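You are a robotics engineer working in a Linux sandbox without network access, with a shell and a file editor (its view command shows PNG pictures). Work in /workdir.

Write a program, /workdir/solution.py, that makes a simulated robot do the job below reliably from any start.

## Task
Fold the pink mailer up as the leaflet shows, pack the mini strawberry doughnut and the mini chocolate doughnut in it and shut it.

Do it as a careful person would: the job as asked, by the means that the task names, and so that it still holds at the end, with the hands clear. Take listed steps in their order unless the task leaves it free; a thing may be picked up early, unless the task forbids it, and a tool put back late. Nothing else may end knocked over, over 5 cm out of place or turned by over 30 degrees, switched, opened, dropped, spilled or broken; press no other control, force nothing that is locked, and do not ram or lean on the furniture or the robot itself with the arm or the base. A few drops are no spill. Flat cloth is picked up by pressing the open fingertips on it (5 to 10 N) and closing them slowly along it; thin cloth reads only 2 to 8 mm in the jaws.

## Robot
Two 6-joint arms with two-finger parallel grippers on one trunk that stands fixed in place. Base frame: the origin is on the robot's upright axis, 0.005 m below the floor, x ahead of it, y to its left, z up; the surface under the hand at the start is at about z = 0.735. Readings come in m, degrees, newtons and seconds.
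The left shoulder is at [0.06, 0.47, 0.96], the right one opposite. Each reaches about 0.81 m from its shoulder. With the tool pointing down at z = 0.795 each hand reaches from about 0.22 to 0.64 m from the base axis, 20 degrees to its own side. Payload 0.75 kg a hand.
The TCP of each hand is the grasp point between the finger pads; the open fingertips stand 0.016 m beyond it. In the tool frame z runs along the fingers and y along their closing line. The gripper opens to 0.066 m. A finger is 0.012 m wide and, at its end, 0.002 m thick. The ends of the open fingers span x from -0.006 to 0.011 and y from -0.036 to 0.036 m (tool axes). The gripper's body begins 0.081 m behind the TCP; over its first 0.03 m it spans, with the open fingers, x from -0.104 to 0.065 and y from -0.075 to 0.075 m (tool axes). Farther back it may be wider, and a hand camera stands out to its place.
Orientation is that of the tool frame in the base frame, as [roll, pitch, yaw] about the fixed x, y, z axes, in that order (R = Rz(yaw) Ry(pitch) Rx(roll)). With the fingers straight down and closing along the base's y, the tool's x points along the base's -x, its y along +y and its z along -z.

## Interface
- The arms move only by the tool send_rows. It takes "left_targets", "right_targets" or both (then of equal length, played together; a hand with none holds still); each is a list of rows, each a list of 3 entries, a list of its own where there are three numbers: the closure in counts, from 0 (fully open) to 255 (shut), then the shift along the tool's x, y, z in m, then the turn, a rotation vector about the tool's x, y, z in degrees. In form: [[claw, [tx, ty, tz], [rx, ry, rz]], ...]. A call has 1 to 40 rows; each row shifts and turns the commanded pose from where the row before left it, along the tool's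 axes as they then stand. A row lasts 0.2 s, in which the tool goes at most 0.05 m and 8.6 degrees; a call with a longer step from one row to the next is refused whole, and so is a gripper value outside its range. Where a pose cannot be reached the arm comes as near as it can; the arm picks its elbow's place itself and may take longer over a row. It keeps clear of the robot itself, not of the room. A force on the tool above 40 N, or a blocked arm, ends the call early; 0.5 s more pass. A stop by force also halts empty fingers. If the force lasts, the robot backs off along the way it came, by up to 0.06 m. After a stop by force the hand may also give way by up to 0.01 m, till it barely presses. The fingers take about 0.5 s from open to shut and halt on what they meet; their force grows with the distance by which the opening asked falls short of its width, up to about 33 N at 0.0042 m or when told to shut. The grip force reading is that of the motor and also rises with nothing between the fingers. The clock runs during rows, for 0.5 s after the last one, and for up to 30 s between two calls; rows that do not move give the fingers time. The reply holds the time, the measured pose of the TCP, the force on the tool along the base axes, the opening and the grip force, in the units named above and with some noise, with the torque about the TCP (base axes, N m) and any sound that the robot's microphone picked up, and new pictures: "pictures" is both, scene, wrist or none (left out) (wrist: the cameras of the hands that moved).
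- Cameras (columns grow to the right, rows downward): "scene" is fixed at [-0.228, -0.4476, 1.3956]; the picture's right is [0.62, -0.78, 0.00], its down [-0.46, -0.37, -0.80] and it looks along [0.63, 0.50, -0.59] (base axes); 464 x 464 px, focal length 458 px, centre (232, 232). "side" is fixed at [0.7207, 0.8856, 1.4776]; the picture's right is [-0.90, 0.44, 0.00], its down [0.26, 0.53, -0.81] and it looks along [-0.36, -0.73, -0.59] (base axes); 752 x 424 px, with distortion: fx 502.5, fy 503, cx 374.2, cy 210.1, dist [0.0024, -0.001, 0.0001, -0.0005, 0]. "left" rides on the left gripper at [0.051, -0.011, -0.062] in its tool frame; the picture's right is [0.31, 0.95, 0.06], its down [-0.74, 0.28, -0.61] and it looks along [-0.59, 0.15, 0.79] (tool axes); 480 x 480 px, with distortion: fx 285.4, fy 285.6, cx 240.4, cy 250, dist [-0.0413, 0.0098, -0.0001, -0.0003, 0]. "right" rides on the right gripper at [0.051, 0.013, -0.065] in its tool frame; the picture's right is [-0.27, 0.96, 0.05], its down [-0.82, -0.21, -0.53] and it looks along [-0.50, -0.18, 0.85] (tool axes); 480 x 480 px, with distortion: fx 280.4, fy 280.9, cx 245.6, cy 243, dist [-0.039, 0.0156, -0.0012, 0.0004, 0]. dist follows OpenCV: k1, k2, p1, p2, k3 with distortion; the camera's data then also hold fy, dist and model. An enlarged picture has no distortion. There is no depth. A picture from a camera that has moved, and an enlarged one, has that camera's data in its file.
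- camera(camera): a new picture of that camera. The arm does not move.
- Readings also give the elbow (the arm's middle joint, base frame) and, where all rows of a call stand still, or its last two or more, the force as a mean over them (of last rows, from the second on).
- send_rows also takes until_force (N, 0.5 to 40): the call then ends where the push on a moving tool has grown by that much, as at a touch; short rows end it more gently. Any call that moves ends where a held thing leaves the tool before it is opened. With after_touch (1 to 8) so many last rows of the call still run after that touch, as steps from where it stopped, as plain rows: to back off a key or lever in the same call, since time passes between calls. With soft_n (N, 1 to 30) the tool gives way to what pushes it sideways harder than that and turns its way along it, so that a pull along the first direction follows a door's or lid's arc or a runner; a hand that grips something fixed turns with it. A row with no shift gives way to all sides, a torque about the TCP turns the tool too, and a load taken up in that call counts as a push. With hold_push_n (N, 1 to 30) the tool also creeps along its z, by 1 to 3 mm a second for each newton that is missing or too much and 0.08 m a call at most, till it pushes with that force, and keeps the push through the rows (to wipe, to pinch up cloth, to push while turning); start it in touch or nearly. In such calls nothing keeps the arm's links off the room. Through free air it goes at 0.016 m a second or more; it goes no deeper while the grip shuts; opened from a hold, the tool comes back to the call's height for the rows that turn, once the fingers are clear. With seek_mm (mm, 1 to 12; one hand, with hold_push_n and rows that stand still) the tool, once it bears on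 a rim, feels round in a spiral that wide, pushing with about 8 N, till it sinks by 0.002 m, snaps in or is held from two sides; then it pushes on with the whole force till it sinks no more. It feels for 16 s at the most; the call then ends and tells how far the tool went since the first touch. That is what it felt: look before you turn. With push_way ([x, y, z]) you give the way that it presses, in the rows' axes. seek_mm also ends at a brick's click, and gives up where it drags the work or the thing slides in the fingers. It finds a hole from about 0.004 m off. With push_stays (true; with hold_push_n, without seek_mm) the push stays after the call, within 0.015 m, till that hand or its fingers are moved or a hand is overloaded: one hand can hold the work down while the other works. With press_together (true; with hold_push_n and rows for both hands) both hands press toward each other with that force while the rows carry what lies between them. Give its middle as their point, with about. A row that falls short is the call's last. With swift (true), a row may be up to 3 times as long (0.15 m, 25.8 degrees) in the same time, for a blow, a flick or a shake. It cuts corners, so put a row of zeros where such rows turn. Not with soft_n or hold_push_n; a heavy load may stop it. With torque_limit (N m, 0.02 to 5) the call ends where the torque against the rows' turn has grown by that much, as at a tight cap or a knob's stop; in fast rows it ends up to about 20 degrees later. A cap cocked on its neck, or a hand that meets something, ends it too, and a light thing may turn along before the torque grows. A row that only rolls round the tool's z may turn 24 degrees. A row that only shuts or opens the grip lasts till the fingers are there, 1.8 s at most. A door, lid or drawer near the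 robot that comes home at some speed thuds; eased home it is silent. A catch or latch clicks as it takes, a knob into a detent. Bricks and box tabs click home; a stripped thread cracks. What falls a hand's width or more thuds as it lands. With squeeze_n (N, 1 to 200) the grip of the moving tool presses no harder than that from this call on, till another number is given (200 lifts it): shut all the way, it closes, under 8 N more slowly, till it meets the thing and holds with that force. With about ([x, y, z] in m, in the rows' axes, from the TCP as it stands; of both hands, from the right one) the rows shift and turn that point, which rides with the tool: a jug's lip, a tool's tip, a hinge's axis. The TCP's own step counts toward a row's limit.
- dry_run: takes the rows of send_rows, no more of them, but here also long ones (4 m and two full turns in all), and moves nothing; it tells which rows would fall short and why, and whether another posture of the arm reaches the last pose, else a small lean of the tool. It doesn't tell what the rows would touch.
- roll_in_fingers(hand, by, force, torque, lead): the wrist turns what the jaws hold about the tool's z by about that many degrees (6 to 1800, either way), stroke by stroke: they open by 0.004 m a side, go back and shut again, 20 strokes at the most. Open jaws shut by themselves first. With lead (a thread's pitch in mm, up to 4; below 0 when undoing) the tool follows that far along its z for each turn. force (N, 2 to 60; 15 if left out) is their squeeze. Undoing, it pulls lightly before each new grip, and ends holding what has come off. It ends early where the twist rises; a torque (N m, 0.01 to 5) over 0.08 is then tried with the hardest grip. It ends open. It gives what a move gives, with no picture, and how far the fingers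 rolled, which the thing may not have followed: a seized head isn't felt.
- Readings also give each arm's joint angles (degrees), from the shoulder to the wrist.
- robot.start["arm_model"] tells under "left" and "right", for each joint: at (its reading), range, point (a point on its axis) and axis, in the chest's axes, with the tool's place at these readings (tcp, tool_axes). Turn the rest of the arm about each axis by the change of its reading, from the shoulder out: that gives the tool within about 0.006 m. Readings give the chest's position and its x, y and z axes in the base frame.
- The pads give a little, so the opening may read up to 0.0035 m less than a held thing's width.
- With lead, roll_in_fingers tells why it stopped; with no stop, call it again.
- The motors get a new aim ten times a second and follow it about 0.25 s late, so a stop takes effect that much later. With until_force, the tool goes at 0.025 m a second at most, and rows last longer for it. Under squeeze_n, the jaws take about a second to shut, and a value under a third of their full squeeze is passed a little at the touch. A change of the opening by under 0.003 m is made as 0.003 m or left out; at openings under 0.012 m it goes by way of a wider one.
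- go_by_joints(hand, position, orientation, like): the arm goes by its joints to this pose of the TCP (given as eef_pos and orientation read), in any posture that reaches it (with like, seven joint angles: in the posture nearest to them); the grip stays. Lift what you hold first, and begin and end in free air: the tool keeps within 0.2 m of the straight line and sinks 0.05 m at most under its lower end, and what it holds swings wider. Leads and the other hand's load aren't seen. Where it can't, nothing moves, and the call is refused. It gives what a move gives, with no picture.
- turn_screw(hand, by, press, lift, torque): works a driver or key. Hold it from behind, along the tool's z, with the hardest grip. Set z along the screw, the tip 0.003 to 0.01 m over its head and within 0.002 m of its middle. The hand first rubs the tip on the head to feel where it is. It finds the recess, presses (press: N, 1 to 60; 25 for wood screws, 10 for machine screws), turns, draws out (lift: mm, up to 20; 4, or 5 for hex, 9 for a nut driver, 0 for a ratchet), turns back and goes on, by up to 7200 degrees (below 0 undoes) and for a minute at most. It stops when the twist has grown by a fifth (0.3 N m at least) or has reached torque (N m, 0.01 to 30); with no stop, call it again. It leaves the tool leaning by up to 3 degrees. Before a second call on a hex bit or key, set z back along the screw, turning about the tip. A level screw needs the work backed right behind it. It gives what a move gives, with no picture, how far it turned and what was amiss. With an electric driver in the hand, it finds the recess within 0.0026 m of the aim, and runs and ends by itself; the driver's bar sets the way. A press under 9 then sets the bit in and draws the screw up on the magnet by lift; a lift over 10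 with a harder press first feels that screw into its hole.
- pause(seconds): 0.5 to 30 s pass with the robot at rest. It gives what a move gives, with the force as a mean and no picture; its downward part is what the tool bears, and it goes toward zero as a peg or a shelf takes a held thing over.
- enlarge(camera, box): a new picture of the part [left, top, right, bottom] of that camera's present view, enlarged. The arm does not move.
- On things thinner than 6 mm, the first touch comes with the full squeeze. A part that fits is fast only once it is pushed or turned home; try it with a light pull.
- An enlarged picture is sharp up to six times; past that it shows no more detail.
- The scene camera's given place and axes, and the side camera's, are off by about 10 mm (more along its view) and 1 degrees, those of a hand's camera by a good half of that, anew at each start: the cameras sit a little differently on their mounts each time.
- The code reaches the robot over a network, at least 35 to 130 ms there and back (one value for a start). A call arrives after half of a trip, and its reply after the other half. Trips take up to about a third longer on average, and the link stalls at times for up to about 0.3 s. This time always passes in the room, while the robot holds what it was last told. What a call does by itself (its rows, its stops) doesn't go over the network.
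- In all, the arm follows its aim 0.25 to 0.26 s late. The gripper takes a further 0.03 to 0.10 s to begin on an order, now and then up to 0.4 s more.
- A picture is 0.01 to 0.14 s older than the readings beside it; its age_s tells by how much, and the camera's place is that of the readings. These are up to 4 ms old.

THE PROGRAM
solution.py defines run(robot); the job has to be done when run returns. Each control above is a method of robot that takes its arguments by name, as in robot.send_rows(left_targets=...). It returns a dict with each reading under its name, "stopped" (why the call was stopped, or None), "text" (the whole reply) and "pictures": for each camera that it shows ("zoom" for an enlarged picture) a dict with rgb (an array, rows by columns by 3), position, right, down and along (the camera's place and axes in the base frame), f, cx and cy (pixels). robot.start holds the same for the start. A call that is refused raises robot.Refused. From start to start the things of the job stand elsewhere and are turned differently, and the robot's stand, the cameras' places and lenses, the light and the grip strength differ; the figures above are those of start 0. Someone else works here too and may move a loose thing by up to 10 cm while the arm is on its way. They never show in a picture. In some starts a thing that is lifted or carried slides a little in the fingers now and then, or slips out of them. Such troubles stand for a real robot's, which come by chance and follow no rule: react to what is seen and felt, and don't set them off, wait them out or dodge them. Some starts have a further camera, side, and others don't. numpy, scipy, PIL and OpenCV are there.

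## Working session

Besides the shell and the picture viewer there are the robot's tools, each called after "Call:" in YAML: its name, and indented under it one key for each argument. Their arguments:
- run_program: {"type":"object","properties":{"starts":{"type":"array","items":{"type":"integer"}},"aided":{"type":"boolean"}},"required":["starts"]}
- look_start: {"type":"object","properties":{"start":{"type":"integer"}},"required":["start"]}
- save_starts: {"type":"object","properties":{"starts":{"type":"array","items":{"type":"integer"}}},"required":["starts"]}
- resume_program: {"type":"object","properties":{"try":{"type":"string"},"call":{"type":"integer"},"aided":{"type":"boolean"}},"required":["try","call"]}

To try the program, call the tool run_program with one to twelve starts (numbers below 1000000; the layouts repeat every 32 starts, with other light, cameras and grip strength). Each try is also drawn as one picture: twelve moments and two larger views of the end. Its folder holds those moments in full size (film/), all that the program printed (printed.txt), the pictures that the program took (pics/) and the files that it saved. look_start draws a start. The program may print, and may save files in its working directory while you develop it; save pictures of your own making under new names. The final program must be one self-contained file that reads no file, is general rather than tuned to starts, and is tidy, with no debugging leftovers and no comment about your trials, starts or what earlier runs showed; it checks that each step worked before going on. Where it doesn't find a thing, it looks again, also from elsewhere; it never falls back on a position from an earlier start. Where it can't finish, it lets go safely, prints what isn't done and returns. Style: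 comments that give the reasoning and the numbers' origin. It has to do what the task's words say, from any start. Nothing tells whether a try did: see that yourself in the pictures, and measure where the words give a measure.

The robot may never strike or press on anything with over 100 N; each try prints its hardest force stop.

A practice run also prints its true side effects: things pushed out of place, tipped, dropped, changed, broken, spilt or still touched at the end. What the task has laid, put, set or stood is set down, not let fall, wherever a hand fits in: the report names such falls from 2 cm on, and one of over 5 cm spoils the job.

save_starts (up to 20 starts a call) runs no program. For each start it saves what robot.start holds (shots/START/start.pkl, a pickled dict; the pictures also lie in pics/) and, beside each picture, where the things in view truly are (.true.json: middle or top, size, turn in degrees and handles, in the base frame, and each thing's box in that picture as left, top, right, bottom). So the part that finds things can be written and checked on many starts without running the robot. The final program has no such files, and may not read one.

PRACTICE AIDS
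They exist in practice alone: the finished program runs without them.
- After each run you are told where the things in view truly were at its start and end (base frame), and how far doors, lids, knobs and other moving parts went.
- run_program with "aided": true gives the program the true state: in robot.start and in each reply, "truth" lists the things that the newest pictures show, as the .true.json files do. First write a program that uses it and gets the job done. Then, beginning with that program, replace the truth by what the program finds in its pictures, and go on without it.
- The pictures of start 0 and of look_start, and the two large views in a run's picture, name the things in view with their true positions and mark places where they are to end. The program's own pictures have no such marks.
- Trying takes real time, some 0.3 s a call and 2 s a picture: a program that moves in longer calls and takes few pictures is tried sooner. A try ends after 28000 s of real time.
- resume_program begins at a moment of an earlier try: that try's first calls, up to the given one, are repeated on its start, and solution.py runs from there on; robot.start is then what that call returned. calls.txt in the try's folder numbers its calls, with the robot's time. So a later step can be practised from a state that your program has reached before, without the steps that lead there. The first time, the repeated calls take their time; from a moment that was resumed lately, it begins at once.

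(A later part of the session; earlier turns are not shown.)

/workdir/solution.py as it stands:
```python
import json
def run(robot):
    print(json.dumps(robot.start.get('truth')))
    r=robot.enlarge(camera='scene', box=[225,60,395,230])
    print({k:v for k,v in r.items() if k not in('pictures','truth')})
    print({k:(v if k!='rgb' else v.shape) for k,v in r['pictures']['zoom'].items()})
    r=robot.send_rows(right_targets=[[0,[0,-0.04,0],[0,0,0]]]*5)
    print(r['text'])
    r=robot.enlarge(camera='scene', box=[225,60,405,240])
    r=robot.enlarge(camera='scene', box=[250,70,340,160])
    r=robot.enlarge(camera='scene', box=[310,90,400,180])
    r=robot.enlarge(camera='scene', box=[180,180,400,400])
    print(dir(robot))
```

Call:
run_program:
  starts: [0]
  aided: true

```text
start 0: the program ran to its end; ended at 2 s after 6 calls; force stops 0; side effects: none; picture: runs/003_start0/film.png
truly, at the start (base frame, m): pink mailer middle [0.35, -0.071, 0.736], turned -124.0 degrees; mini strawberry doughnut middle [0.587, 0.073, 0.749], turned 103.0 degrees; pink mailer inside top [0.353, -0.073, 0.738], turned -124.0 degrees; mini chocolate doughnut middle [0.308, -0.31, 0.749], turned -119.0 degrees; pink mailer right lid wing middle [0.425, -0.252, 0.736], turned to 0.0 degrees (shut 90.0, open 0.0); pink mailer right back ear middle [0.355, -0.208, 0.736], turned to 0.0 degrees (shut 90.0, open 0.0); pink mailer lid middle [0.486, -0.163, 0.736], turned to -0.0 degrees (shut 90.0, open 0.0); pink mailer back wall middle [0.419, -0.117, 0.736], turned to -0.0 degrees (shut 90.0, open 0.0); pink mailer right outer wall middle [0.278, -0.178, 0.736], turned to -0.0 degrees (shut 90.0, open 0.0); pink mailer right wall top middle [0.256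, -0.21, 0.736], turned to -0.0 degrees (shut 90.0, open 0.0); pink mailer tuck flap middle [0.551, -0.206, 0.736], turned to -0.0 degrees (shut 90.0, open 0.0); pink mailer right inner wall middle [0.235, -0.242, 0.736], turned to -0.0 degrees (shut 90.0, open 0.0); pink mailer right front ear middle [0.22, -0.117, 0.736], turned to -0.0 degrees (shut 90.0, open 0.0); pink mailer left lid wing middle [0.545, -0.073, 0.736], turned to 0.0 degrees (shut 90.0, open 0.0); pink mailer left back ear middle [0.479, -0.025, 0.736], turned to 0.0 degrees (shut 90.0, open 0.0); pink mailer front wall middle [0.281, -0.025, 0.736], turned to -0.0 degrees (shut 90.0, open 0.0)
truly, at the end (base frame, m): pink mailer middle [0.35, -0.071, 0.736], turned -124.0 degrees; mini strawberry doughnut middle [0.587, 0.073, 0.749], turned 103.0 degrees; pink mailer inside top [0.353, -0.073, 0.738], turned -124.0 degrees; mini chocolate doughnut middle [0.308, -0.31, 0.749], turned -119.0 degrees; hopper lid middle [0.372, -0.609, 0.752], turned -100.0 degrees; pink mailer right lid wing middle [0.425, -0.252, 0.736], turned to 0.0 degrees (shut 90.0, open 0.0); pink mailer right back ear middle [0.355, -0.208, 0.736], turned to 0.0 degrees (shut 90.0, open 0.0); pink mailer right inner wall middle [0.235, -0.242, 0.736], turned to -0.0 degrees (shut 90.0, open 0.0); pink mailer right wall top middle [0.256, -0.21, 0.736], turned to -0.0 degrees (shut 90.0, open 0.0); pink mailer tuck flap middle [0.551, -0.206, 0.736], turned to -0.0 degrees (shut 90.0, open 0.0); pink mailer lid middle [0.486, -0.163, 0.736], turned to -0.0 degrees (shut 90.0, open 0.0); pink mailer right outer wall middle [0.278, -0.178, 0.736], turned to -0.0 degrees (shut 90.0, open 0.0); draining board middle [0.387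, -0.789, 0.744], turned -97.0 degrees; pink mailer back wall middle [0.419, -0.117, 0.736], turned to -0.0 degrees (shut 90.0, open 0.0)
truly, parts that move: pink mailer right lid wing turns from 90 (shut) to 0 (open) degrees: 0 at the start, 0 to 0 on the way, 0 at the end; pink mailer right back ear turns from 90 (shut) to 0 (open) degrees: 0 at the start, 0 to 0 on the way, 0 at the end; pink mailer lid turns from 90 (shut) to 0 (open) degrees: -0 at the start, -0 to -0 on the way, -0 at the end; pink mailer back wall turns from 90 (shut) to 0 (open) degrees: -0 at the start, -0 to -0 on the way, -0 at the end; pink mailer right outer wall turns from 90 (shut) to 0 (open) degrees: -0 at the start, -0 to -0 on the way, -0 at the end; pink mailer right wall top turns from 90 (shut) to 0 (open) degrees: -0 at the start, -0 to -0 on the way, -0 at the end; pink mailer tuck flap turns from 90 (shut) to 0 (open) degrees: -0 at the start, -0 to -0 on the way, -0 at the end; pink mailer right inner wall turns from 90 (shut) to 0 (open) degrees: -0 at the start, -0 to -0 on the way, -0 at the end
": [90.0, 0.0]}, {"name": "pink mailer right front ear", "centre": [0.22, -0.117, 0.736], "handles": [[0.215, -0.131, 0.736]], "moves": "turns", "axis": [-0.83, 0.56, 0.0], "pivot": [0.23, -0.099, 0.736], "now": -0.0, "shut_open": [90.0, 0.0]}, {"name": "pink mailer left lid wing", "centre": [0.545, -0.073, 0.736], "handles": [[0.568, -0.054, 0.736]], "moves": "turns", "axis": [0.83, -0.56, 0.0], "pivot": [0.531, -0.094, 0.736], "now": 0.0, "shut_open": [90.0, 0.0]}, {"name": "pink mailer left back ear", "centre": [0.479, -0.025, 0.736], "handles": [[0.484, -0.01, 0.736]], "moves": "turns", "axis": [0.83, -0.56, 0.0], "pivot": [0.47, -0.043, 0.736], "now": 0.0, "shut_open": [90.0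, 0.0]}, {"name": "pink mailer front wall", "centre": [0.281, -0.025, 0.736], "moves": "turns", "axis": [0.56, 0.83, 0.0], "pivot": [0.31, -0.044, 0.736], "now": -0.0, "shut_open": [90.0, 0.0]}]
{'stopped': None, 'text': '2.73 times; it has an f, cx and cy of its own', '2.73 times; it has an f, cx and cy of its own': ''}
{'position': array([-0.228 , -0.4476,  1.3956]), 'right': array([ 0.6238, -0.7816,  0.    ]), 'down': array([-0.4646, -0.3708, -0.8042]), 'along': array([ 0.6285,  0.5016, -0.5944]), 'f': 1249.0, 'cx': 19.1, 'cy': 469.5, 'age_s': 0.097, 'rgb': (464, 464, 3)}
t: 1.7
left_eef_pos: [0.3742, 0.6499, 0.9826]
left_orientation: [-179.1, -1.9, -180.0]
left_ft_force: [0.4, 0.2, -0.4]
left_moment: [0.0, -0.01, -0.03]
left_width: 0.066
left_gripper_force: 0.2
left_joint angles: [-29.8, 3.6, 0.0, 100.6, -0.1, 77.9, -29.8]
left_elbow: [0.128, 0.509, 1.256]
right_eef_pos: [0.406, -0.4518, 0.9904]
right_orientation: [180.0, -1.8, -179.8]
right_ft_force: [4.0, 0.2, 0.3]
right_moment: [0.0, 0.13, -0.01]
right_width: 0.066
right_gripper_force: 0.1
right_joint angles: [3.0, 0.3, 0.0, 103.1, 0.1, 78.4, 2.7]
right_elbow: [0.121, -0.4669, 1.26]
right joints allow a turn about the tool's z of: [170.0, -170.0]
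chest position: [-0.0, -0.0001, 0.9602]
chest axes: [[1.0, 0.0, 0.0], [0.0, 1.0, 0.0], [0.0, 0.0, 1.0]]
['Refused', '__class__', '__copy__', '__deepcopy__', '__delattr__', '__dict__', '__dir__', '__doc__', '__eq__', '__firstlineno__', '__format__', '__ge__', '__getattr__', '__getattribute__', '__getstate__', '__gt__', '__hash__', '__init__', '__init_subclass__', '__le__', '__lt__', '__module__', '__ne__', '__new__', '__reduce__', '__reduce_ex__', '__repr__', '__setattr__', '__sizeof__', '__static_attributes__', '__str__', '__subclasshook__', '__weakref__', '_answer', '_n', 'start']
```

```bash
cd /workdir; ls runs/003_start0 runs/003_start0/*/; cat runs/003_start0/calls.txt; python3 -c "
from PIL import Image
import glob
fs=sorted(glob.glob('runs/003_start0/pics/*zoom*.png'))
im=Image.new('RGB',(1800,1800))
for i,f in enumerate(fs[1:]): im.paste(Image.open(f).resize((900,900),Image.LANCZOS),(i%2*900,i//2*900))
im.save('pics/leaf.png')
"
```

```text
runs/003_start0:
calls.txt
film
film.png
pics
printed.txt
solution.py

runs/003_start0/film/:
00_0s.png
01_0s.png
02_0s.png
03_0s.png
04_0s.png
05_0s.png
06_2s.png
07_2s.png
08_2s.png
09_2s.png
10_2s.png
11_2s.png

runs/003_start0/pics/:
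000_left.json
000_left.png
000_right.json
000_right.png
000_scene.json
000_scene.png
000_side.json
000_side.png
001_zoom.json
001_zoom.png
003_zoom.json
003_zoom.png
004_zoom.json
004_zoom.png
005_zoom.json
005_zoom.png
006_zoom.json
006_zoom.png
1 0.1 s enlarge
2 1.7 s send_rows
3 1.8 s enlarge
4 1.9 s enlarge
5 2.0 s enlarge
6 2.1 s enlarge
```

View /workdir/pics/leaf.png

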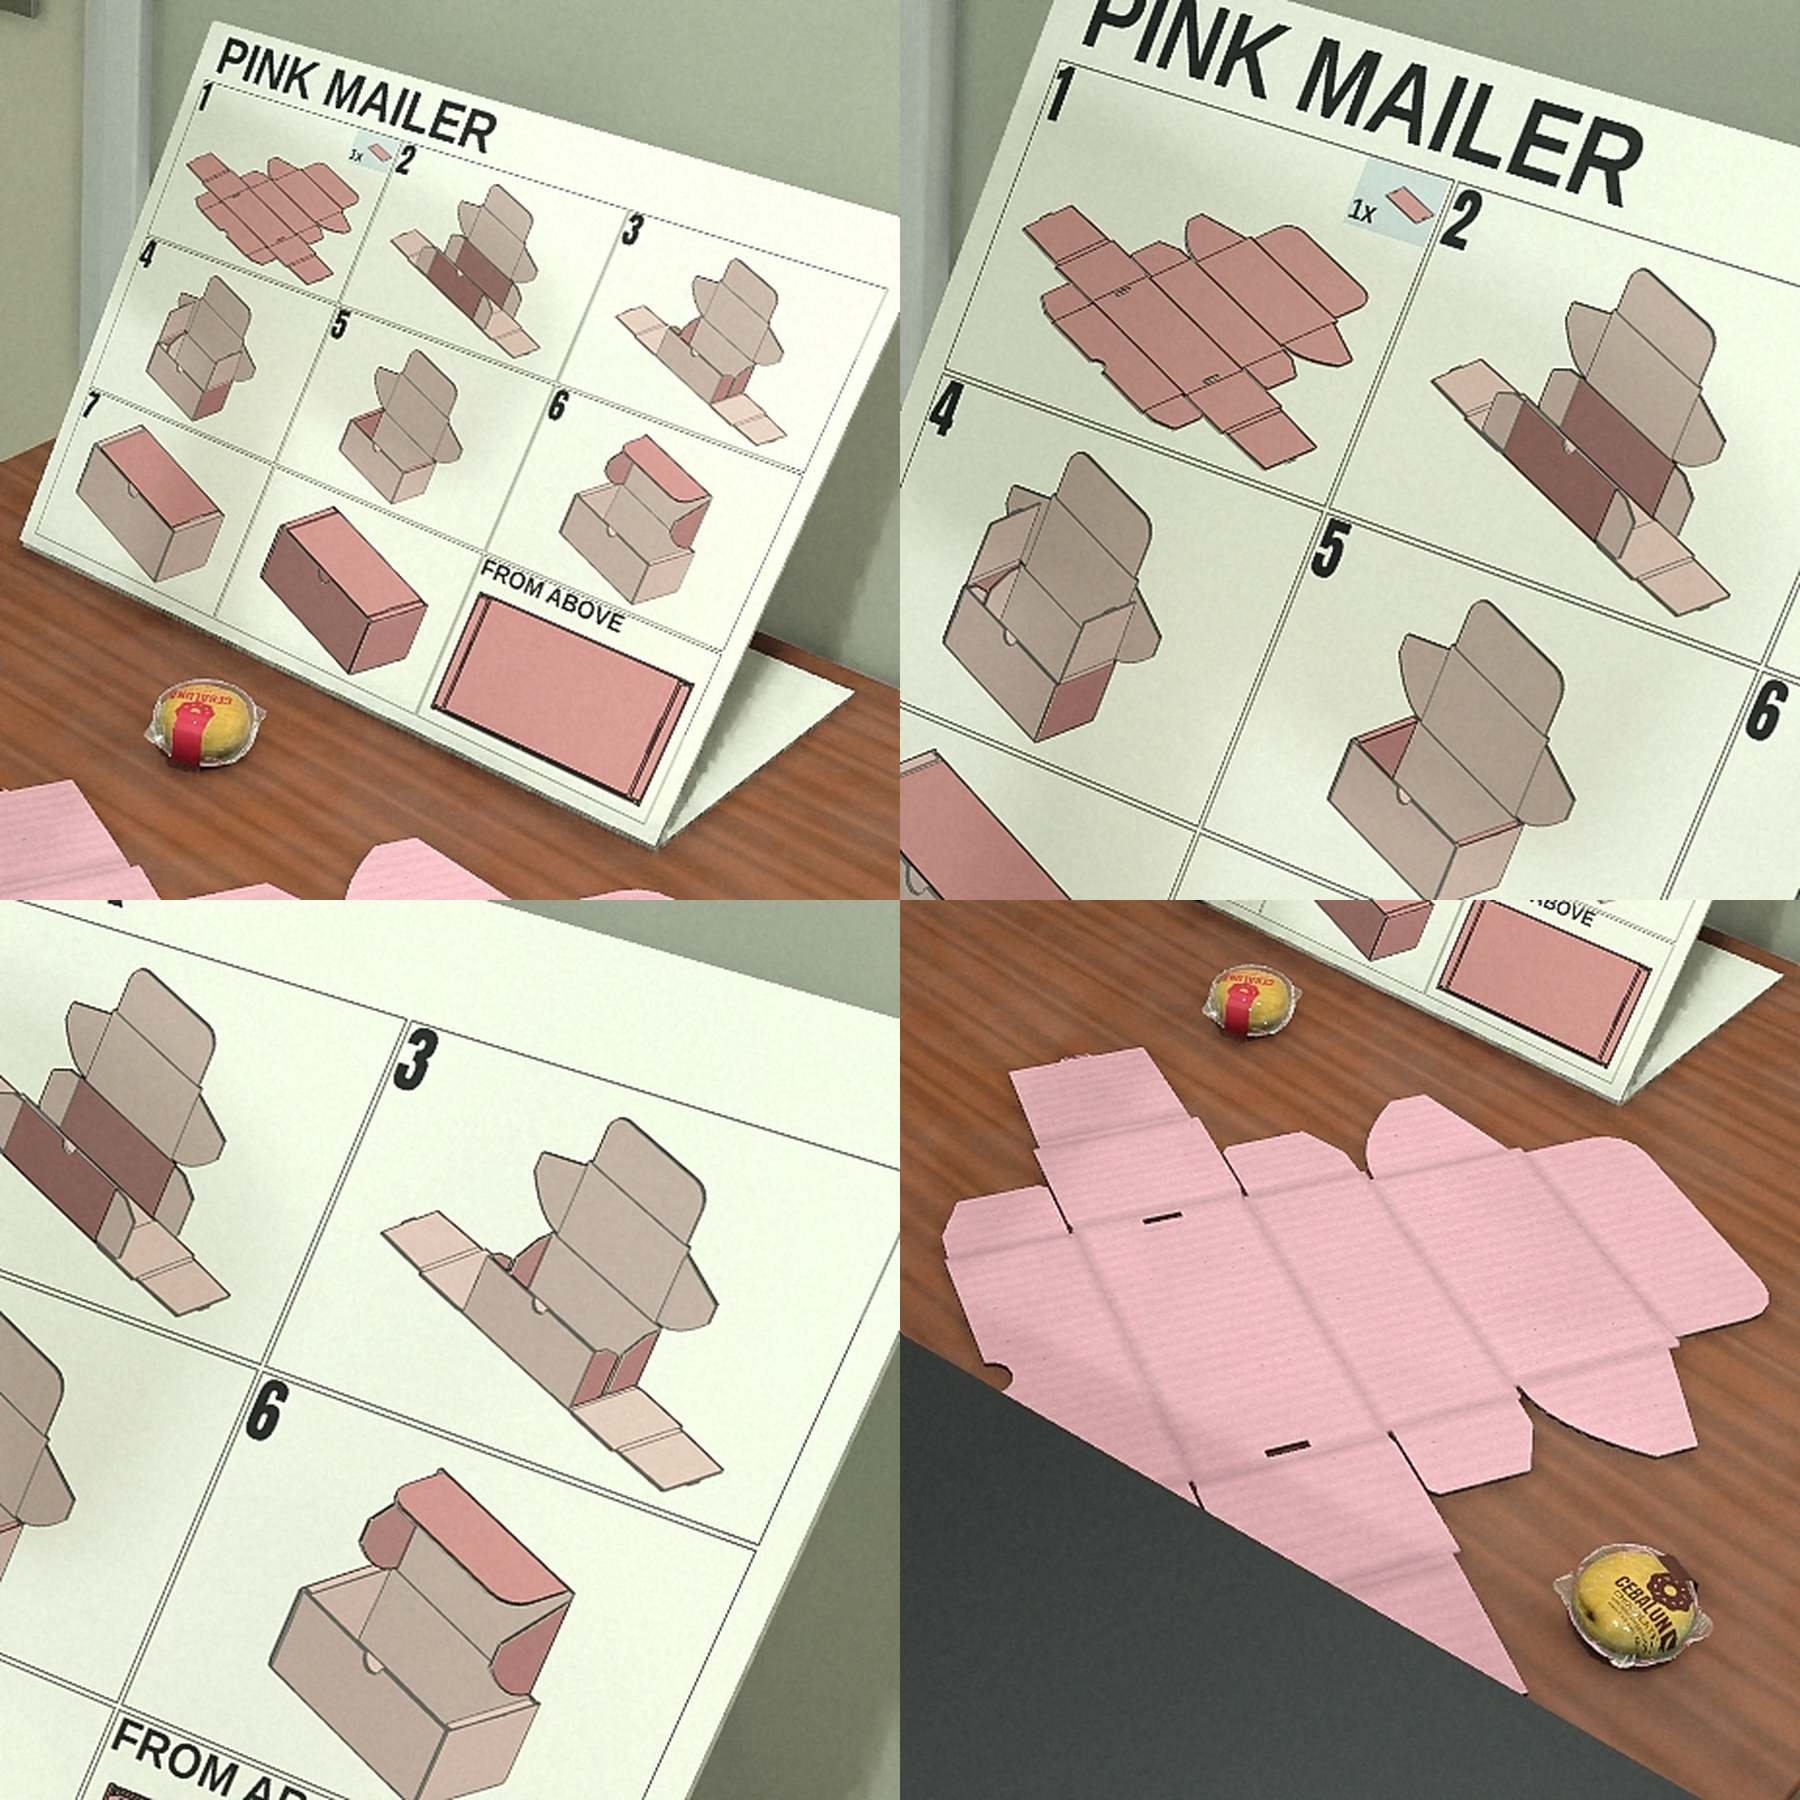

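```bash
cd /workdir; mkdir -p dev; cat > dev/geom0.py <<'E'
import json,glob,numpy as np,collections
A=collections.defaultdict(list)
for s in range(32):
    T={}
    for f in glob.glob(f'shots/{s}/pics/*.true.json'):
        for t in json.load(open(f))['things']: T[t['name']]=t
    m=T['pink mailer']; a=np.radians(m['yaw']+90); c=np.array(m['centre'])
    R=np.array([[np.cos(a),np.sin(a),0],[-np.sin(a),np.cos(a),0],[0,0,1]])
    for k,t in T.items():
        if 'mailer' in k:
            for key in('centre','pivot','top'):
                if key in t: A[k,key].append(R@(np.array(t[key])-c))
            if 'handles' in t: A[k,'h'].append(R@(np.array(t['handles'][0])-c))
            if 'now' in t: A[k,'now'].append([t['now']/1000]+[x/1000 for x in t['shut_open']])
        elif 'dough' in k: print(s,k[5:9],np.round(R@(np.array(t['centre'])-c),3),end=' ')
        else: print(k,t['centre'],t['size'],t['yaw'],t.get('foot_top_z'),end=' ')
    print()
for k in sorted(A): print(k,len(A[k]),np.round(np.mean(A[k],0)*1000,1),np.round(np.std(A[k],0)*1000,1))
E
python3 dev/geom0.py; python3 -c "
from PIL import Image
im=Image.new('RGB',(752*2,424*4))
for i,s in enumerate([1,2,3,5,12,14,23,26]): im.paste(Image.open(f'/workdir/shots/{s}/pics/000_side.png'),(i%2*752,i//2*424))
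im.save('/workdir/pics/all_side_a.png')
"; pip list 2>/dev/null
```

```text
0 stra [0.116 0.252 0.013] 0 choc [ 0.099 -0.222  0.013] 
1 stra [ 0.103 -0.258  0.013] 1 choc [0.224 0.195 0.013] leaflet [0.557, -0.368, 0.867] [0.42, 0.193, 0.265] -122.0 [0.735, 1.0] 
2 stra [ 0.084 -0.253  0.012] 2 choc [0.177 0.208 0.012] 
3 stra [ 0.123 -0.295  0.013] 3 choc [0.129 0.219 0.013] 
4 stra [0.174 0.248 0.013] 4 choc [ 0.164 -0.316  0.013] 
5 stra [ 0.069 -0.296  0.012] 5 choc [0.175 0.322 0.012] leaflet [0.612, 0.282, 0.86] [0.42, 0.193, 0.265] -53.0 [0.727, 0.992] 
6 stra [ 0.272 -0.199  0.013] 6 choc [0.16  0.241 0.013] 
7 stra [0.155 0.192 0.013] 7 choc [ 0.164 -0.303  0.013] 
8 stra [ 0.097 -0.291  0.013] 8 choc [0.143 0.209 0.013] 
9 stra [ 0.091 -0.246  0.013] 9 choc [0.15  0.266 0.013] leaflet [0.681, -0.086, 0.861] [0.42, 0.193, 0.265] -104.0 [0.728, 0.993] 
10 stra [-0.031 -0.307  0.013] 10 choc [0.293 0.171 0.013] leaflet [0.643, -0.198, 0.871] [0.42, 0.193, 0.265] -104.0 [0.738, 1.004] 
11 stra [ 0.316 -0.146  0.013] 11 choc [0.118 0.255 0.013] 
12 stra [0.109 0.308 0.013] 12 choc [ 0.08  -0.242  0.013] 
13 stra [0.225 0.19  0.012] 13 choc [-0.059 -0.335  0.012] 
14 stra [ 0.209 -0.231  0.013] 14 choc [0.184 0.251 0.013] 
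15 stra [0.158 0.275 0.013] 15 choc [ 0.074 -0.32   0.013] 
16 stra [ 0.005 -0.375  0.013] 16 choc [0.205 0.141 0.013] 
17 stra [ 0.165 -0.31   0.013] 17 choc [0.172 0.188 0.013] 
18 stra [ 0.104 -0.229  0.012] 18 choc [0.05  0.283 0.012] 
19 stra [ 0.12  -0.306  0.013] 19 choc [0.242 0.181 0.013] 
20 stra [0.074 0.266 0.013] 20 choc [ 0.176 -0.302  0.013] hopper lid [0.609, -0.552, 0.751] [0.098, 0.098, 0.034] -71.0 [0.734, 0.768] 
21 stra [ 0.178 -0.22   0.013] 21 choc [0.125 0.18  0.013] 
22 stra [0.085 0.211 0.013] 22 choc [ 0.107 -0.22   0.013] leaflet [0.645, -0.153, 0.854] [0.42, 0.193, 0.265] -102.0 [0.721, 0.987] 
23 stra [ 0.136 -0.284  0.013] 23 choc [0.053 0.301 0.013] 
24 stra [ 0.101 -0.279  0.013] 24 choc [0.209 0.189 0.013] 
25 stra [ 0.267 -0.106  0.013] 25 choc [0.011 0.269 0.013] 
26 stra [0.11  0.204 0.013] 26 choc [ 0.175 -0.273  0.013] 
27 stra [ 0.262 -0.236  0.013] 27 choc [0.113 0.238 0.013] 
28 stra [0.087 0.244 0.013] 28 choc [ 0.187 -0.171  0.013] 
29 stra [ 0.24  -0.285  0.013] 29 choc [0.28  0.238 0.013] 
30 stra [ 0.22  -0.305  0.013] 30 choc [0.154 0.219 0.013] 
31 stra [-0.012 -0.282  0.012] 31 choc [0.26  0.225 0.012] 
('pink mailer', 'centre') 32 [0. 0. 0.] [0. 0. 0.]
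('pink mailer back wall', 'centre') 30 [83.3  0.1  0. ] [0.3 0.6 0. ]
('pink mailer back wall', 'now') 30 [ 0. 90.  0.] [0. 0. 0.]
('pink mailer back wall', 'pivot') 30 [47.4 -0.   0. ] [0.4 0.4 0. ]
('pink mailer front wall', 'centre') 19 [-82.6  -0.1   0. ] [0.4 0.5 0. ]
('pink mailer front wall', 'now') 19 [ 0. 90.  0.] [0. 0. 0.]
('pink mailer front wall', 'pivot') 19 [-47.4   0.    0. ] [0.4 0.4 0. ]
('pink mailer inside', 'top') 32 [ 4.1 -0.1  1.5] [0.2 0.4 0.5]
('pink mailer left back ear', 'centre') 29 [ 81.4 110.7   0. ] [0.6 0.6 0. ]
('pink mailer left back ear', 'h') 29 [ 77.8 125.4   0. ] [0.7 0.5 0. ]
('pink mailer left back ear', 'now') 29 [ 0. 90.  0.] [0. 0. 0.]
('pink mailer left back ear', 'pivot') 29 [83.8 89.8  0. ] [0.5 0.6 0. ]
('pink mailer left front ear', 'centre') 18 [-81.3 110.6   0. ] [0.8 0.6 0. ]
('pink mailer left front ear', 'h') 18 [-77.8 125.4   0. ] [0.7 0.7 0. ]
('pink mailer left front ear', 'now') 18 [ 0. 90.  0.] [0. 0. 0.]
('pink mailer left front ear', 'pivot') 18 [-83.6  89.8   0. ] [0.6 0.6 0. ]
('pink mailer left inner wall', 'centre') 21 [1.000e-01 2.058e+02 0.000e+00] [1.  0.3 0. ]
('pink mailer left inner wall', 'h') 21 [  0.  233.1   0. ] [1.3 0.4 0. ]
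('pink mailer left inner wall', 'now') 21 [ 0. 90.  0.] [0. 0. 0.]
('pink mailer left inner wall', 'pivot') 21 [1.000e-01 1.712e+02 0.000e+00] [1.  0.3 0. ]
('pink mailer left lid wing', 'centre') 23 [163.3 107.7   0. ] [0.7 0.9 0. ]
('pink mailer left lid wing', 'h') 23 [171.1 135.8   0. ] [0.8 1.  0. ]
('pink mailer left lid wing', 'now') 23 [ 0. 90.  0.] [0. 0. 0.]
('pink mailer left lid wing', 'pivot') 23 [163.   81.9   0. ] [0.6 0.8 0. ]
('pink mailer left outer wall', 'centre') 27 [1.000e-01 1.291e+02 0.000e+00] [0.8 0.4 0. ]
('pink mailer left outer wall', 'now') 27 [ 0. 90.  0.] [0. 0. 0.]
('pink mailer left outer wall', 'pivot') 27 [ 0.1 93.2  0. ] [0.5 0.3 0. ]
('pink mailer left wall top', 'centre') 26 [1.000e-01 1.678e+02 0.000e+00] [0.9 0.4 0. ]
('pink mailer left wall top', 'now') 26 [ 0. 90.  0.] [0. 0. 0.]
('pink mailer left wall top', 'pivot') 26 [1.000e-01 1.643e+02 0.000e+00] [1.  0.4 0. ]
('pink mailer lid', 'centre') 18 [164.5  -0.2   0. ] [0.4 0.7 0. ]
('pink mailer lid', 'now') 18 [ 0. 90.  0.] [0. 0. 0.]
('pink mailer lid', 'pivot') 18 [ 1.185e+02 -1.000e-01  0.000e+00] [0.3 0.7 0. ]
('pink mailer right back ear', 'centre') 30 [  81.4 -110.9    0. ] [0.7 0.6 0. ]
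('pink mailer right back ear', 'h') 30 [  77.7 -125.3    0. ] [0.8 0.6 0. ]
('pink mailer right back ear', 'now') 30 [ 0. 90.  0.] [0. 0. 0.]
('pink mailer right back ear', 'pivot') 30 [ 83.7 -89.9   0. ] [0.7 0.6 0. ]
('pink mailer right front ear', 'centre') 17 [ -81.4 -110.8    0. ] [0.7 0.5 0. ]
('pink mailer right front ear', 'h') 17 [ -77.7 -125.4    0. ] [0.9 0.6 0. ]
('pink mailer right front ear', 'now') 17 [ 0. 90.  0.] [0. 0. 0.]
('pink mailer right front ear', 'pivot') 17 [-83.6 -89.9   0. ] [0.5 0.6 0. ]
('pink mailer right inner wall', 'centre') 28 [  -0.  -205.8    0. ] [1.1 0.4 0. ]
('pink mailer right inner wall', 'h') 28 [  -0.  -233.2    0. ] [1.2 0.4 0. ]
('pink mailer right inner wall', 'now') 28 [ 0. 90.  0.] [0. 0. 0.]
('pink mailer right inner wall', 'pivot') 28 [ 1.00e-01 -1.71e+02  0.00e+00] [1.  0.4 0. ]
('pink mailer right lid wing', 'centre') 23 [ 163.2 -107.9    0. ] [0.7 0.9 0. ]
('pink mailer right lid wing', 'h') 23 [ 170.9 -136.     0. ] [0.9 0.9 0. ]
('pink mailer right lid wing', 'now') 23 [ 0. 90.  0.] [0. 0. 0.]
('pink mailer right lid wing', 'pivot') 23 [162.8 -82.1   0. ] [0.6 1.  0. ]
('pink mailer right outer wall', 'centre') 28 [ 1.00e-01 -1.29e+02  0.00e+00] [0.7 0.4 0. ]
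('pink mailer right outer wall', 'now') 28 [ 0. 90.  0.] [0. 0. 0.]
('pink mailer right outer wall', 'pivot') 28 [  0.1 -93.3   0. ] [0.7 0.4 0. ]
('pink mailer right wall top', 'centre') 30 [   0.  -167.8    0. ] [1.  0.4 0. ]
('pink mailer right wall top', 'now') 30 [ 0. 90.  0.] [0. 0. 0.]
('pink mailer right wall top', 'pivot') 30 [   0.  -164.3    0. ] [0.9 0.4 0. ]
('pink mailer tuck flap', 'centre') 11 [2.42e+02 1.00e-01 0.00e+00] [0.3 1.1 0. ]
('pink mailer tuck flap', 'h') 11 [2.663e+02 2.000e-01 0.000e+00] [0.3 1.3 0. ]
('pink mailer tuck flap', 'now') 11 [ 0. 90.  0.] [0. 0. 0.]
('pink mailer tuck flap', 'pivot') 11 [2.1e+02 2.0e-01 0.0e+00] [0.2 1.  0. ]
```

View /workdir/pics/all_side_a.png

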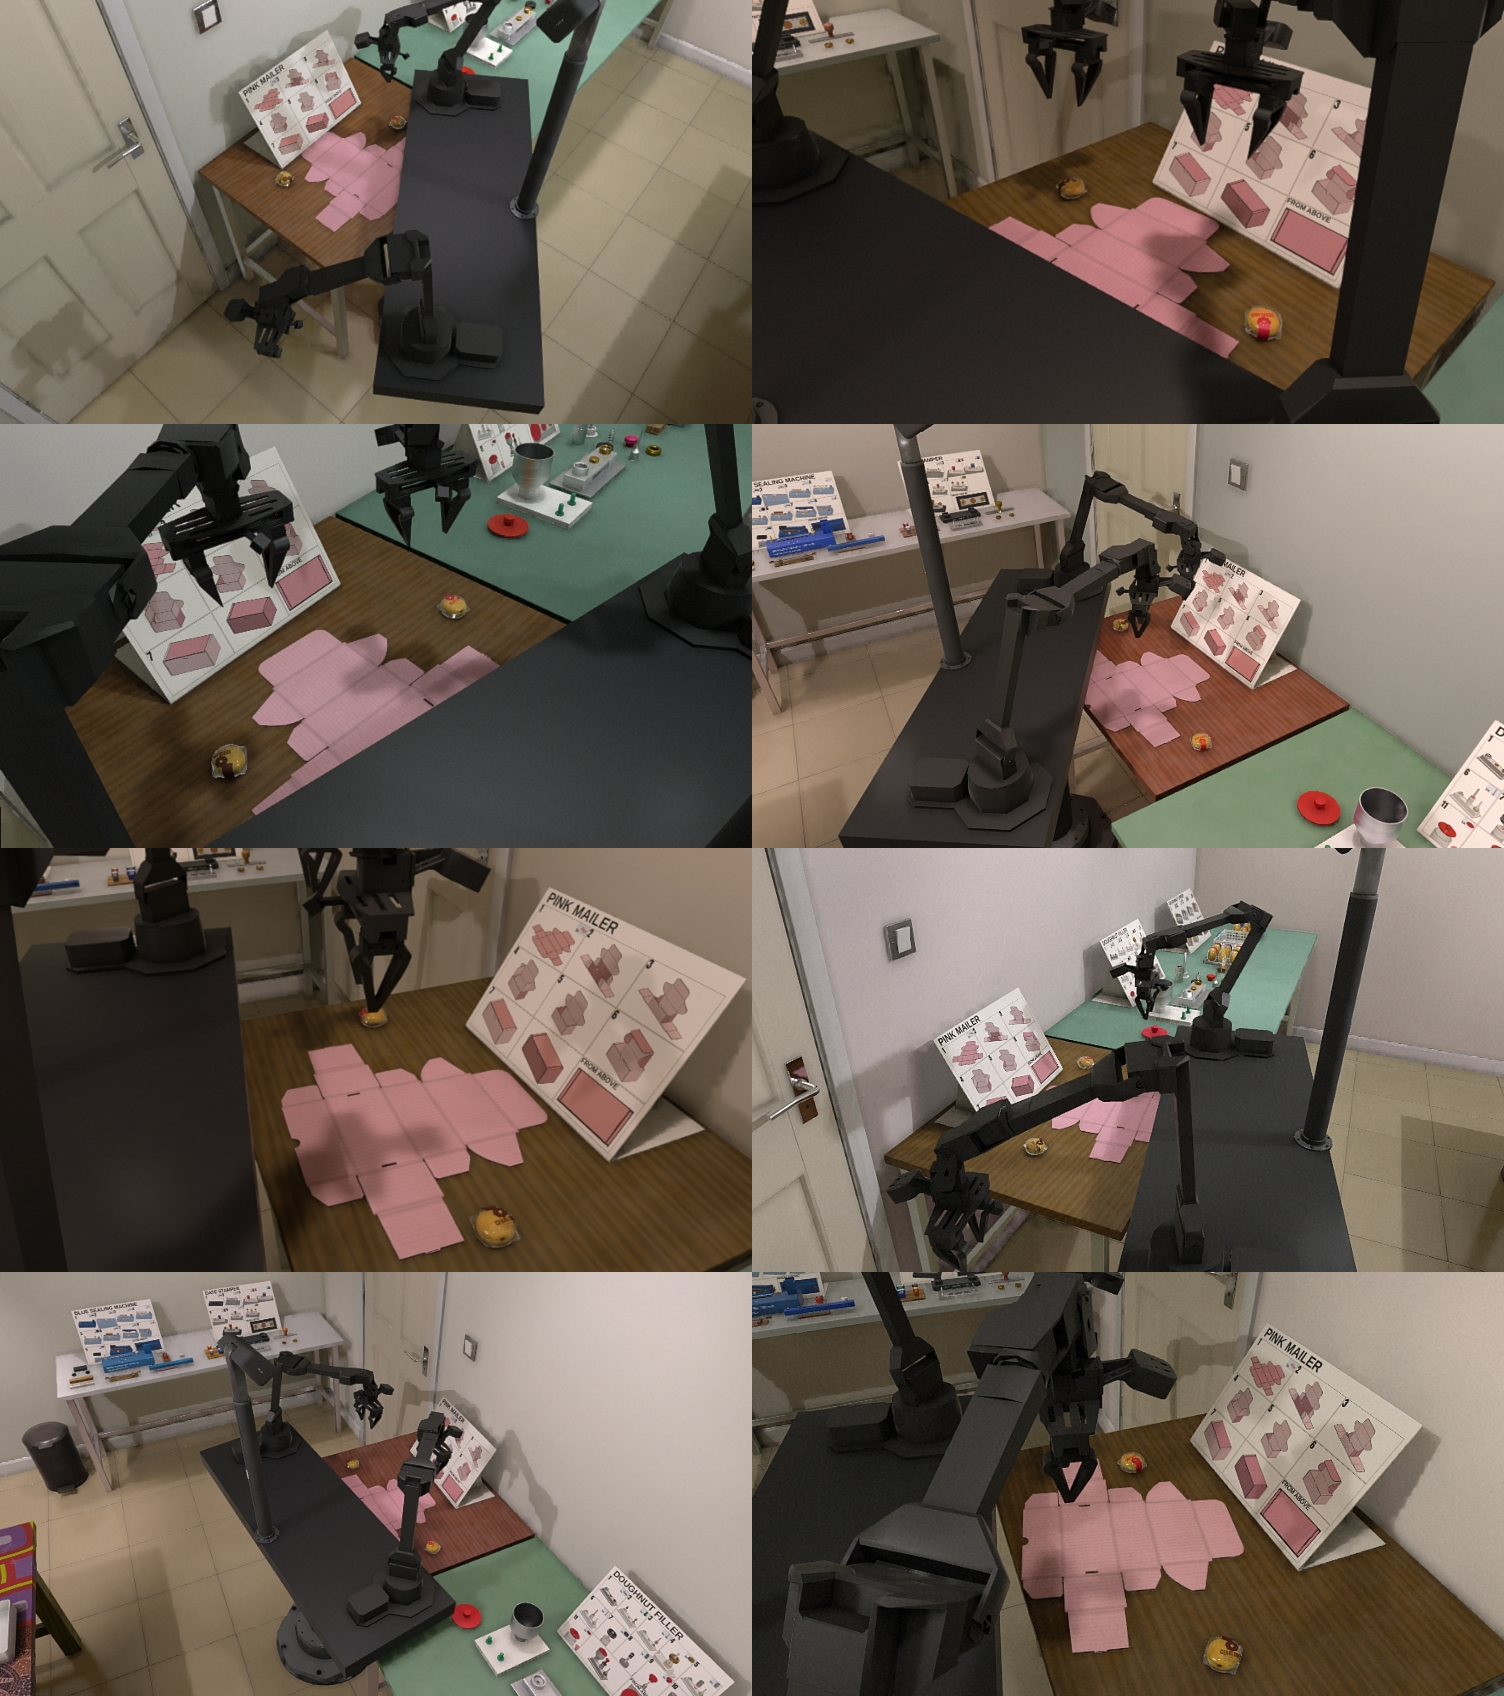

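```bash
cd /workdir; cat > dev/lib0.py <<'E'
import json, time, pickle
import numpy as np, cv2
from scipy.spatial.transform import Rotation as Rot

def rpy(o): return Rot.from_euler('xyz', o, degrees=True).as_matrix()
def unit(v): v=np.asarray(v,float); return v/np.linalg.norm(v)
def frame(z,y):
    z=unit(z); y=np.asarray(y,float); y=unit(y-z*(y@z)); return np.column_stack([np.cross(y,z),y,z])
class Arms:
    def __init__(s,robot):
        s.robot=robot; s.last=robot.start
        s.p={h:np.array(robot.start[h+'_eef_pos']) for h in('left','right')}
        s.R={h:rpy(robot.start[h+'_orientation']) for h in('left','right')}
        s.c={h:0 for h in('left','right')}
    def rows(s,h,p,R=None,c=None,step=0.03,ang=7):
        R=s.R[h] if R is None else R; c=s.c[h] if c is None else c
        p=np.array(p,float)
        rv=Rot.from_matrix(s.R[h].T@R).as_rotvec(degrees=True); d=p-s.p[h]
        n=int(max(1,np.ceil(np.linalg.norm(d)/step),np.ceil(np.linalg.norm(rv)/ang)))
        out=[];Rc=s.R[h]
        for i in range(n):
            out.append([c,(Rc.T@d/n).tolist(),(rv/n).tolist()]); Rc=Rc@Rot.from_rotvec(rv/n,degrees=True).as_matrix()
        s.p[h]=p;s.R[h]=R;s.c[h]=c
        return out
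    def go(s,h,p,R=None,c=None,step=0.03,ang=7,**kw):
        rows=s.rows(h,p,R,c,step,ang)
        while rows:
            r=s.robot.send_rows(**{h+'_targets':rows[:40]},**kw); rows=rows[40:]
        s.last=r; s.show(h); return r
    def show(s,h):
        r=s.last
        print(r['t'],h,'cmd',np.round(s.p[h],4),'err',np.round((np.array(r[h+'_eef_pos'])-s.p[h])*1000,1),np.round(Rot.from_matrix(rpy(r[h+'_orientation'])@s.R[h].T).as_rotvec(degrees=True),1),'F',r[h+'_ft_force'],'w',r[h+'_width'],r[h+'_joint angles'],r['stopped'])
def proj(c,P):
    d=np.asarray(P)-c['position']; z=d@c['along']
    return np.array([d@c['right']/z*c['f']+c['cx'],d@c['down']/z*c['f']+c['cy']])
E
cat dev/lib0.py > solution.py; cat >> solution.py <<'E'
def run(robot):
    A=Arms(robot); cam=robot.start['pictures']['scene']
    h='left'
    P=np.array([0.36,0.15,0.92])
    d=unit(P+[0,0,0.06]-cam['position'])
    z=unit(np.array([0,0,-1])-d*(-d[2]))
    side=np.cross(z,d)
    def shot():
        c=proj(cam,P-z*0.08); w=0.17/np.linalg.norm(P-cam['position'])*cam['f']
        robot.enlarge(camera='scene',box=[c[0]-w,c[1]-w,c[0]+w,c[1]+w])
        c=proj(cam,P-z*0.03); w*=0.45
        robot.enlarge(camera='scene',box=[c[0]-w,c[1]-w,c[0]+w,c[1]+w])
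    for y in (side if side[1]>0 else -side, d if d[1]>0 else -d):
        A.go(h,P,frame(z,y),0); shot(); robot.camera(camera='left')
        A.go(h,P,c=255); shot(); robot.camera(camera='left')
    for i in range(4): A.go(h,P)
    A.go(h,P,frame([0,0,-1],[0,1,0]))
    for dd in ([0.01,0,0],[0.02,0,0],[0.01,0,0],[0,0,0],[0,0.01,0],[0,0.02,0],[0,0.01,0],[0,0,0],[0,0,0.01],[0,0,0.02],[0,0,0.01],[0,0,0],[0,0,0.002],[0,0,0.004],[0,0,0.006],[0,0,0.008]):
        A.go(h,P+dd)
    print(robot.dry_run(left_targets=[[0,[0.2,0,0],[0,0,0]],[0,[0,0,0.1],[0,0,0]],[0,[-0.9,0,0],[0,0,0]]]))
E
```

```text
(no output)
```

Call:
run_program:
  starts: [12]

```text
start 12: the program ran to its end; ended at 29 s after 38 calls; force stops 0; side effects: none; picture: runs/004_start12/film.png
truly, at the start (base frame, m): pink mailer middle [0.35, -0.019, 0.722], turned -85.0 degrees; mini strawberry doughnut middle [0.432, 0.297, 0.735], turned 90.0 degrees; pink mailer inside top [0.354, -0.019, 0.723], turned -85.0 degrees; mini chocolate doughnut middle [0.451, -0.253, 0.735], turned 1.0 degrees; pink mailer right outer wall middle [0.36, -0.148, 0.722], turned to -0.0 degrees (shut 90.0, open 0.0); pink mailer right front ear middle [0.278, -0.136, 0.722], turned to -0.0 degrees (shut 90.0, open 0.0); pink mailer right wall top middle [0.363, -0.186, 0.722], turned to -0.0 degrees (shut 90.0, open 0.0); pink mailer right inner wall middle [0.366, -0.224, 0.722], turned to -0.0 degrees (shut 90.0, open 0.0); pink mailer left inner wall middle [0.333, 0.186, 0.722], turned to -0.0 degrees (shut 90.0, open 0.0); pink mailer left wall top middle [0.336, 0.148, 0.722], turned to -0.0 degrees (shut 90.0, open 0.0); pink mailer right back ear middle [0.44, -0.123, 0.722], turned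 to 0.0 degrees (shut 90.0, open 0.0); pink mailer left outer wall middle [0.339, 0.11, 0.722], turned to -0.0 degrees (shut 90.0, open 0.0); pink mailer front wall middle [0.267, -0.026, 0.722], turned to -0.0 degrees (shut 90.0, open 0.0); pink mailer left front ear middle [0.26, 0.085, 0.722], turned to -0.0 degrees (shut 90.0, open 0.0); pink mailer left back ear middle [0.422, 0.098, 0.722], turned to 0.0 degrees (shut 90.0, open 0.0); pink mailer back wall middle [0.433, -0.012, 0.722], turned to -0.0 degrees (shut 90.0, open 0.0)
truly, at the end (base frame, m): pink mailer middle [0.35, -0.019, 0.722], turned -85.0 degrees; mini strawberry doughnut middle [0.432, 0.297, 0.735], turned 90.0 degrees; pink mailer inside top [0.354, -0.019, 0.723], turned -85.0 degrees; mini chocolate doughnut middle [0.451, -0.253, 0.735], turned 1.0 degrees; pink mailer left wall top middle [0.336, 0.148, 0.722], turned to -0.0 degrees (shut 90.0, open 0.0); pink mailer left inner wall middle [0.333, 0.186, 0.722], turned to -0.0 degrees (shut 90.0, open 0.0); pink mailer left outer wall middle [0.339, 0.11, 0.722], turned to -0.0 degrees (shut 90.0, open 0.0); pink mailer left back ear middle [0.422, 0.098, 0.722], turned to 0.0 degrees (shut 90.0, open 0.0); pink mailer left front ear middle [0.26, 0.085, 0.722], turned to -0.0 degrees (shut 90.0, open 0.0); pink mailer left lid wing middle [0.504, 0.102, 0.722], turned to 0.0 degrees (shut 90.0, open 0.0); pink mailer back wall middle [0.433, -0.012, 0.722], turned to -0.0 degrees (shut 90.0, open 0.0); pink mailer front wall middle [0.267, -0.026, 0.722], turned to -0.0 degrees (shut 90.0, open 0.0); pink mailer lid middle [0.514, -0.006, 0.722], turned to -0.0 degrees (shut 90.0, open 0.0); pink mailer right outer wall middle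 [0.36, -0.148, 0.722], turned to -0.0 degrees (shut 90.0, open 0.0); pink mailer right front ear middle [0.278, -0.136, 0.722], turned to -0.0 degrees (shut 90.0, open 0.0); pink mailer right wall top middle [0.363, -0.186, 0.722], turned to -0.0 degrees (shut 90.0, open 0.0)
truly, parts that move: pink mailer right outer wall turns from 90 (shut) to 0 (open) degrees: -0 at the start, -0 to -0 on the way, -0 at the end; pink mailer right front ear turns from 90 (shut) to 0 (open) degrees: -0 at the start, -0 to -0 on the way, -0 at the end; pink mailer right wall top turns from 90 (shut) to 0 (open) degrees: -0 at the start, -0 to -0 on the way, -0 at the end; pink mailer right inner wall turns from 90 (shut) to 0 (open) degrees: -0 at the start, -0 to -0 on the way, -0 at the end; pink mailer left inner wall turns from 90 (shut) to 0 (open) degrees: -0 at the start, -0 to -0 on the way, -0 at the end; pink mailer left wall top turns from 90 (shut) to 0 (open) degrees: -0 at the start, -0 to -0 on the way, -0 at the end; pink mailer right back ear turns from 90 (shut) to 0 (open) degrees: 0 at the start, 0 to 0 on the way, 0 at the end; pink mailer left outer wall turns from 90 (shut) to 0 (open) degrees: -0 at the start, -0 to -0 on the way, -0 at the end
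16.9 left cmd [0.38 0.15 0.92] err [-2.2  0.   2.3] [-0.2 -0.2 -0.1] F [-3.7, 3.4, -1.3] w 0.0 [45.2, 21.5, 0.0, 87.0, 0.1, 71.2, 45.0] None
17.8 left cmd [0.37 0.15 0.92] err [ 2.2 -0.1 -2.5] [ 0.3  0.3 -0.1] F [3.1, -2.6, 1.6] w 0.0 [45.7, 21.6, 0.0, 87.8, 0.1, 71.0, 45.5] None
18.6 left cmd [0.36 0.15 0.92] err [ 2.2  0.5 -8.9] [ 0.9  0.9 -0. ] F [3.0, -3.3, -0.4] w 0.0 [46.6, 21.2, 0.0, 89.7, 0.1, 70.3, 46.5] None
19.4 left cmd [0.36 0.16 0.92] err [ 0.1 -2.2 -8.9] [ 0.9  0.9 -0. ] F [3.2, -3.3, -0.4] w 0.0 [46.1, 20.0, 0.0, 91.7, 0.1, 69.6, 46.0] None
20.3 left cmd [0.36 0.17 0.92] err [-0.1 -1.9 -8.3] [ 0.8  0.8 -0.1] F [3.0, -3.2, 0.4] w 0.0 [45.2, 18.6, 0.0, 93.8, 0.1, 68.8, 45.0] None
21.2 left cmd [0.36 0.16 0.92] err [-0.5  2.7 -4.6] [ 0.4  0.4 -0.1] F [-1.8, 2.0, -1.9] w 0.0 [45.7, 18.6, 0.0, 93.0, 0.1, 69.0, 45.6] None
22.0 left cmd [0.36 0.15 0.92] err [-1.1  2.3  1.8] [-0.2 -0.2 -0. ] F [-3.0, 2.8, -1.0] w 0.0 [46.7, 18.9, 0.0, 91.2, 0.1, 69.6, 46.6] None
22.9 left cmd [0.36 0.15 0.93] err [-1.4  1.  -2.7] [ 0.1  0.1 -0. ] F [-2.4, 3.0, -1.4] w 0.0 [46.8, 18.9, 0.0, 90.0, 0.1, 71.2, 46.7] None
23.7 left cmd [0.36 0.15 0.94] err [-1.5  1.  -6.8] [ 0.5  0.5 -0. ] F [-1.2, 1.9, -1.7] w 0.0 [46.9, 18.9, 0.0, 88.8, 0.1, 73.0, 46.7] None
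24.6 left cmd [0.36 0.15 0.93] err [ 1.3 -1.5  3.3] [-0.3 -0.2 -0. ] F [0.8, -1.8, 1.2] w 0.0 [46.8, 18.9, 0.0, 88.8, 0.1, 72.0, 46.7] None
25.4 left cmd [0.36 0.15 0.92] err [ 1.3 -1.6  6.6] [-0.6 -0.5 -0. ] F [1.3, -0.6, 1.4] w 0.0 [46.8, 19.0, 0.0, 90.0, 0.1, 70.2, 46.7] None
26.3 left cmd [0.36  0.15  0.922] err [ 1.  -1.3  4.2] [-0.6 -0.5 -0. ] F [-1.7, 1.3, 0.5] w 0.0 [46.8, 19.1, 0.0, 90.0, 0.1, 70.2, 46.7] None
27.1 left cmd [0.36  0.15  0.924] err [ 0.4 -0.6  2.1] [-0.4 -0.3 -0. ] F [-1.6, 1.2, 0.1] w 0.0 [46.8, 19.1, 0.0, 90.0, 0.1, 70.5, 46.7] None
27.9 left cmd [0.36  0.15  0.926] err [-0.5  0.1  0.3] [-0.2 -0.1 -0. ] F [-1.6, 2.0, -1.4] w 0.0 [46.8, 19.1, 0.0, 90.0, 0.1, 70.8, 46.7] None
28.8 left cmd [0.36  0.15  0.928] err [-1.   0.6 -1.7] [-0.  0. -0.] F [-2.7, 1.9, -1.1] w 0.0 [46.8, 19.1, 0.0, 90.0, 0.1, 71.0, 46.7] None
{'stopped': None, 'text': "left hand would fall short: row 2, 3 (row 2: the arm would meet the robot's body; short by 0.021 m and 0.0 degrees; no clear posture reaches the last pose from here)", 'left hand would fall short': "row 2, 3 (row 2: the arm would meet the robot's body; short by 0.021 m and 0.0 degrees; no clear posture reaches the last pose from here)", 'pictures': {}}
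```

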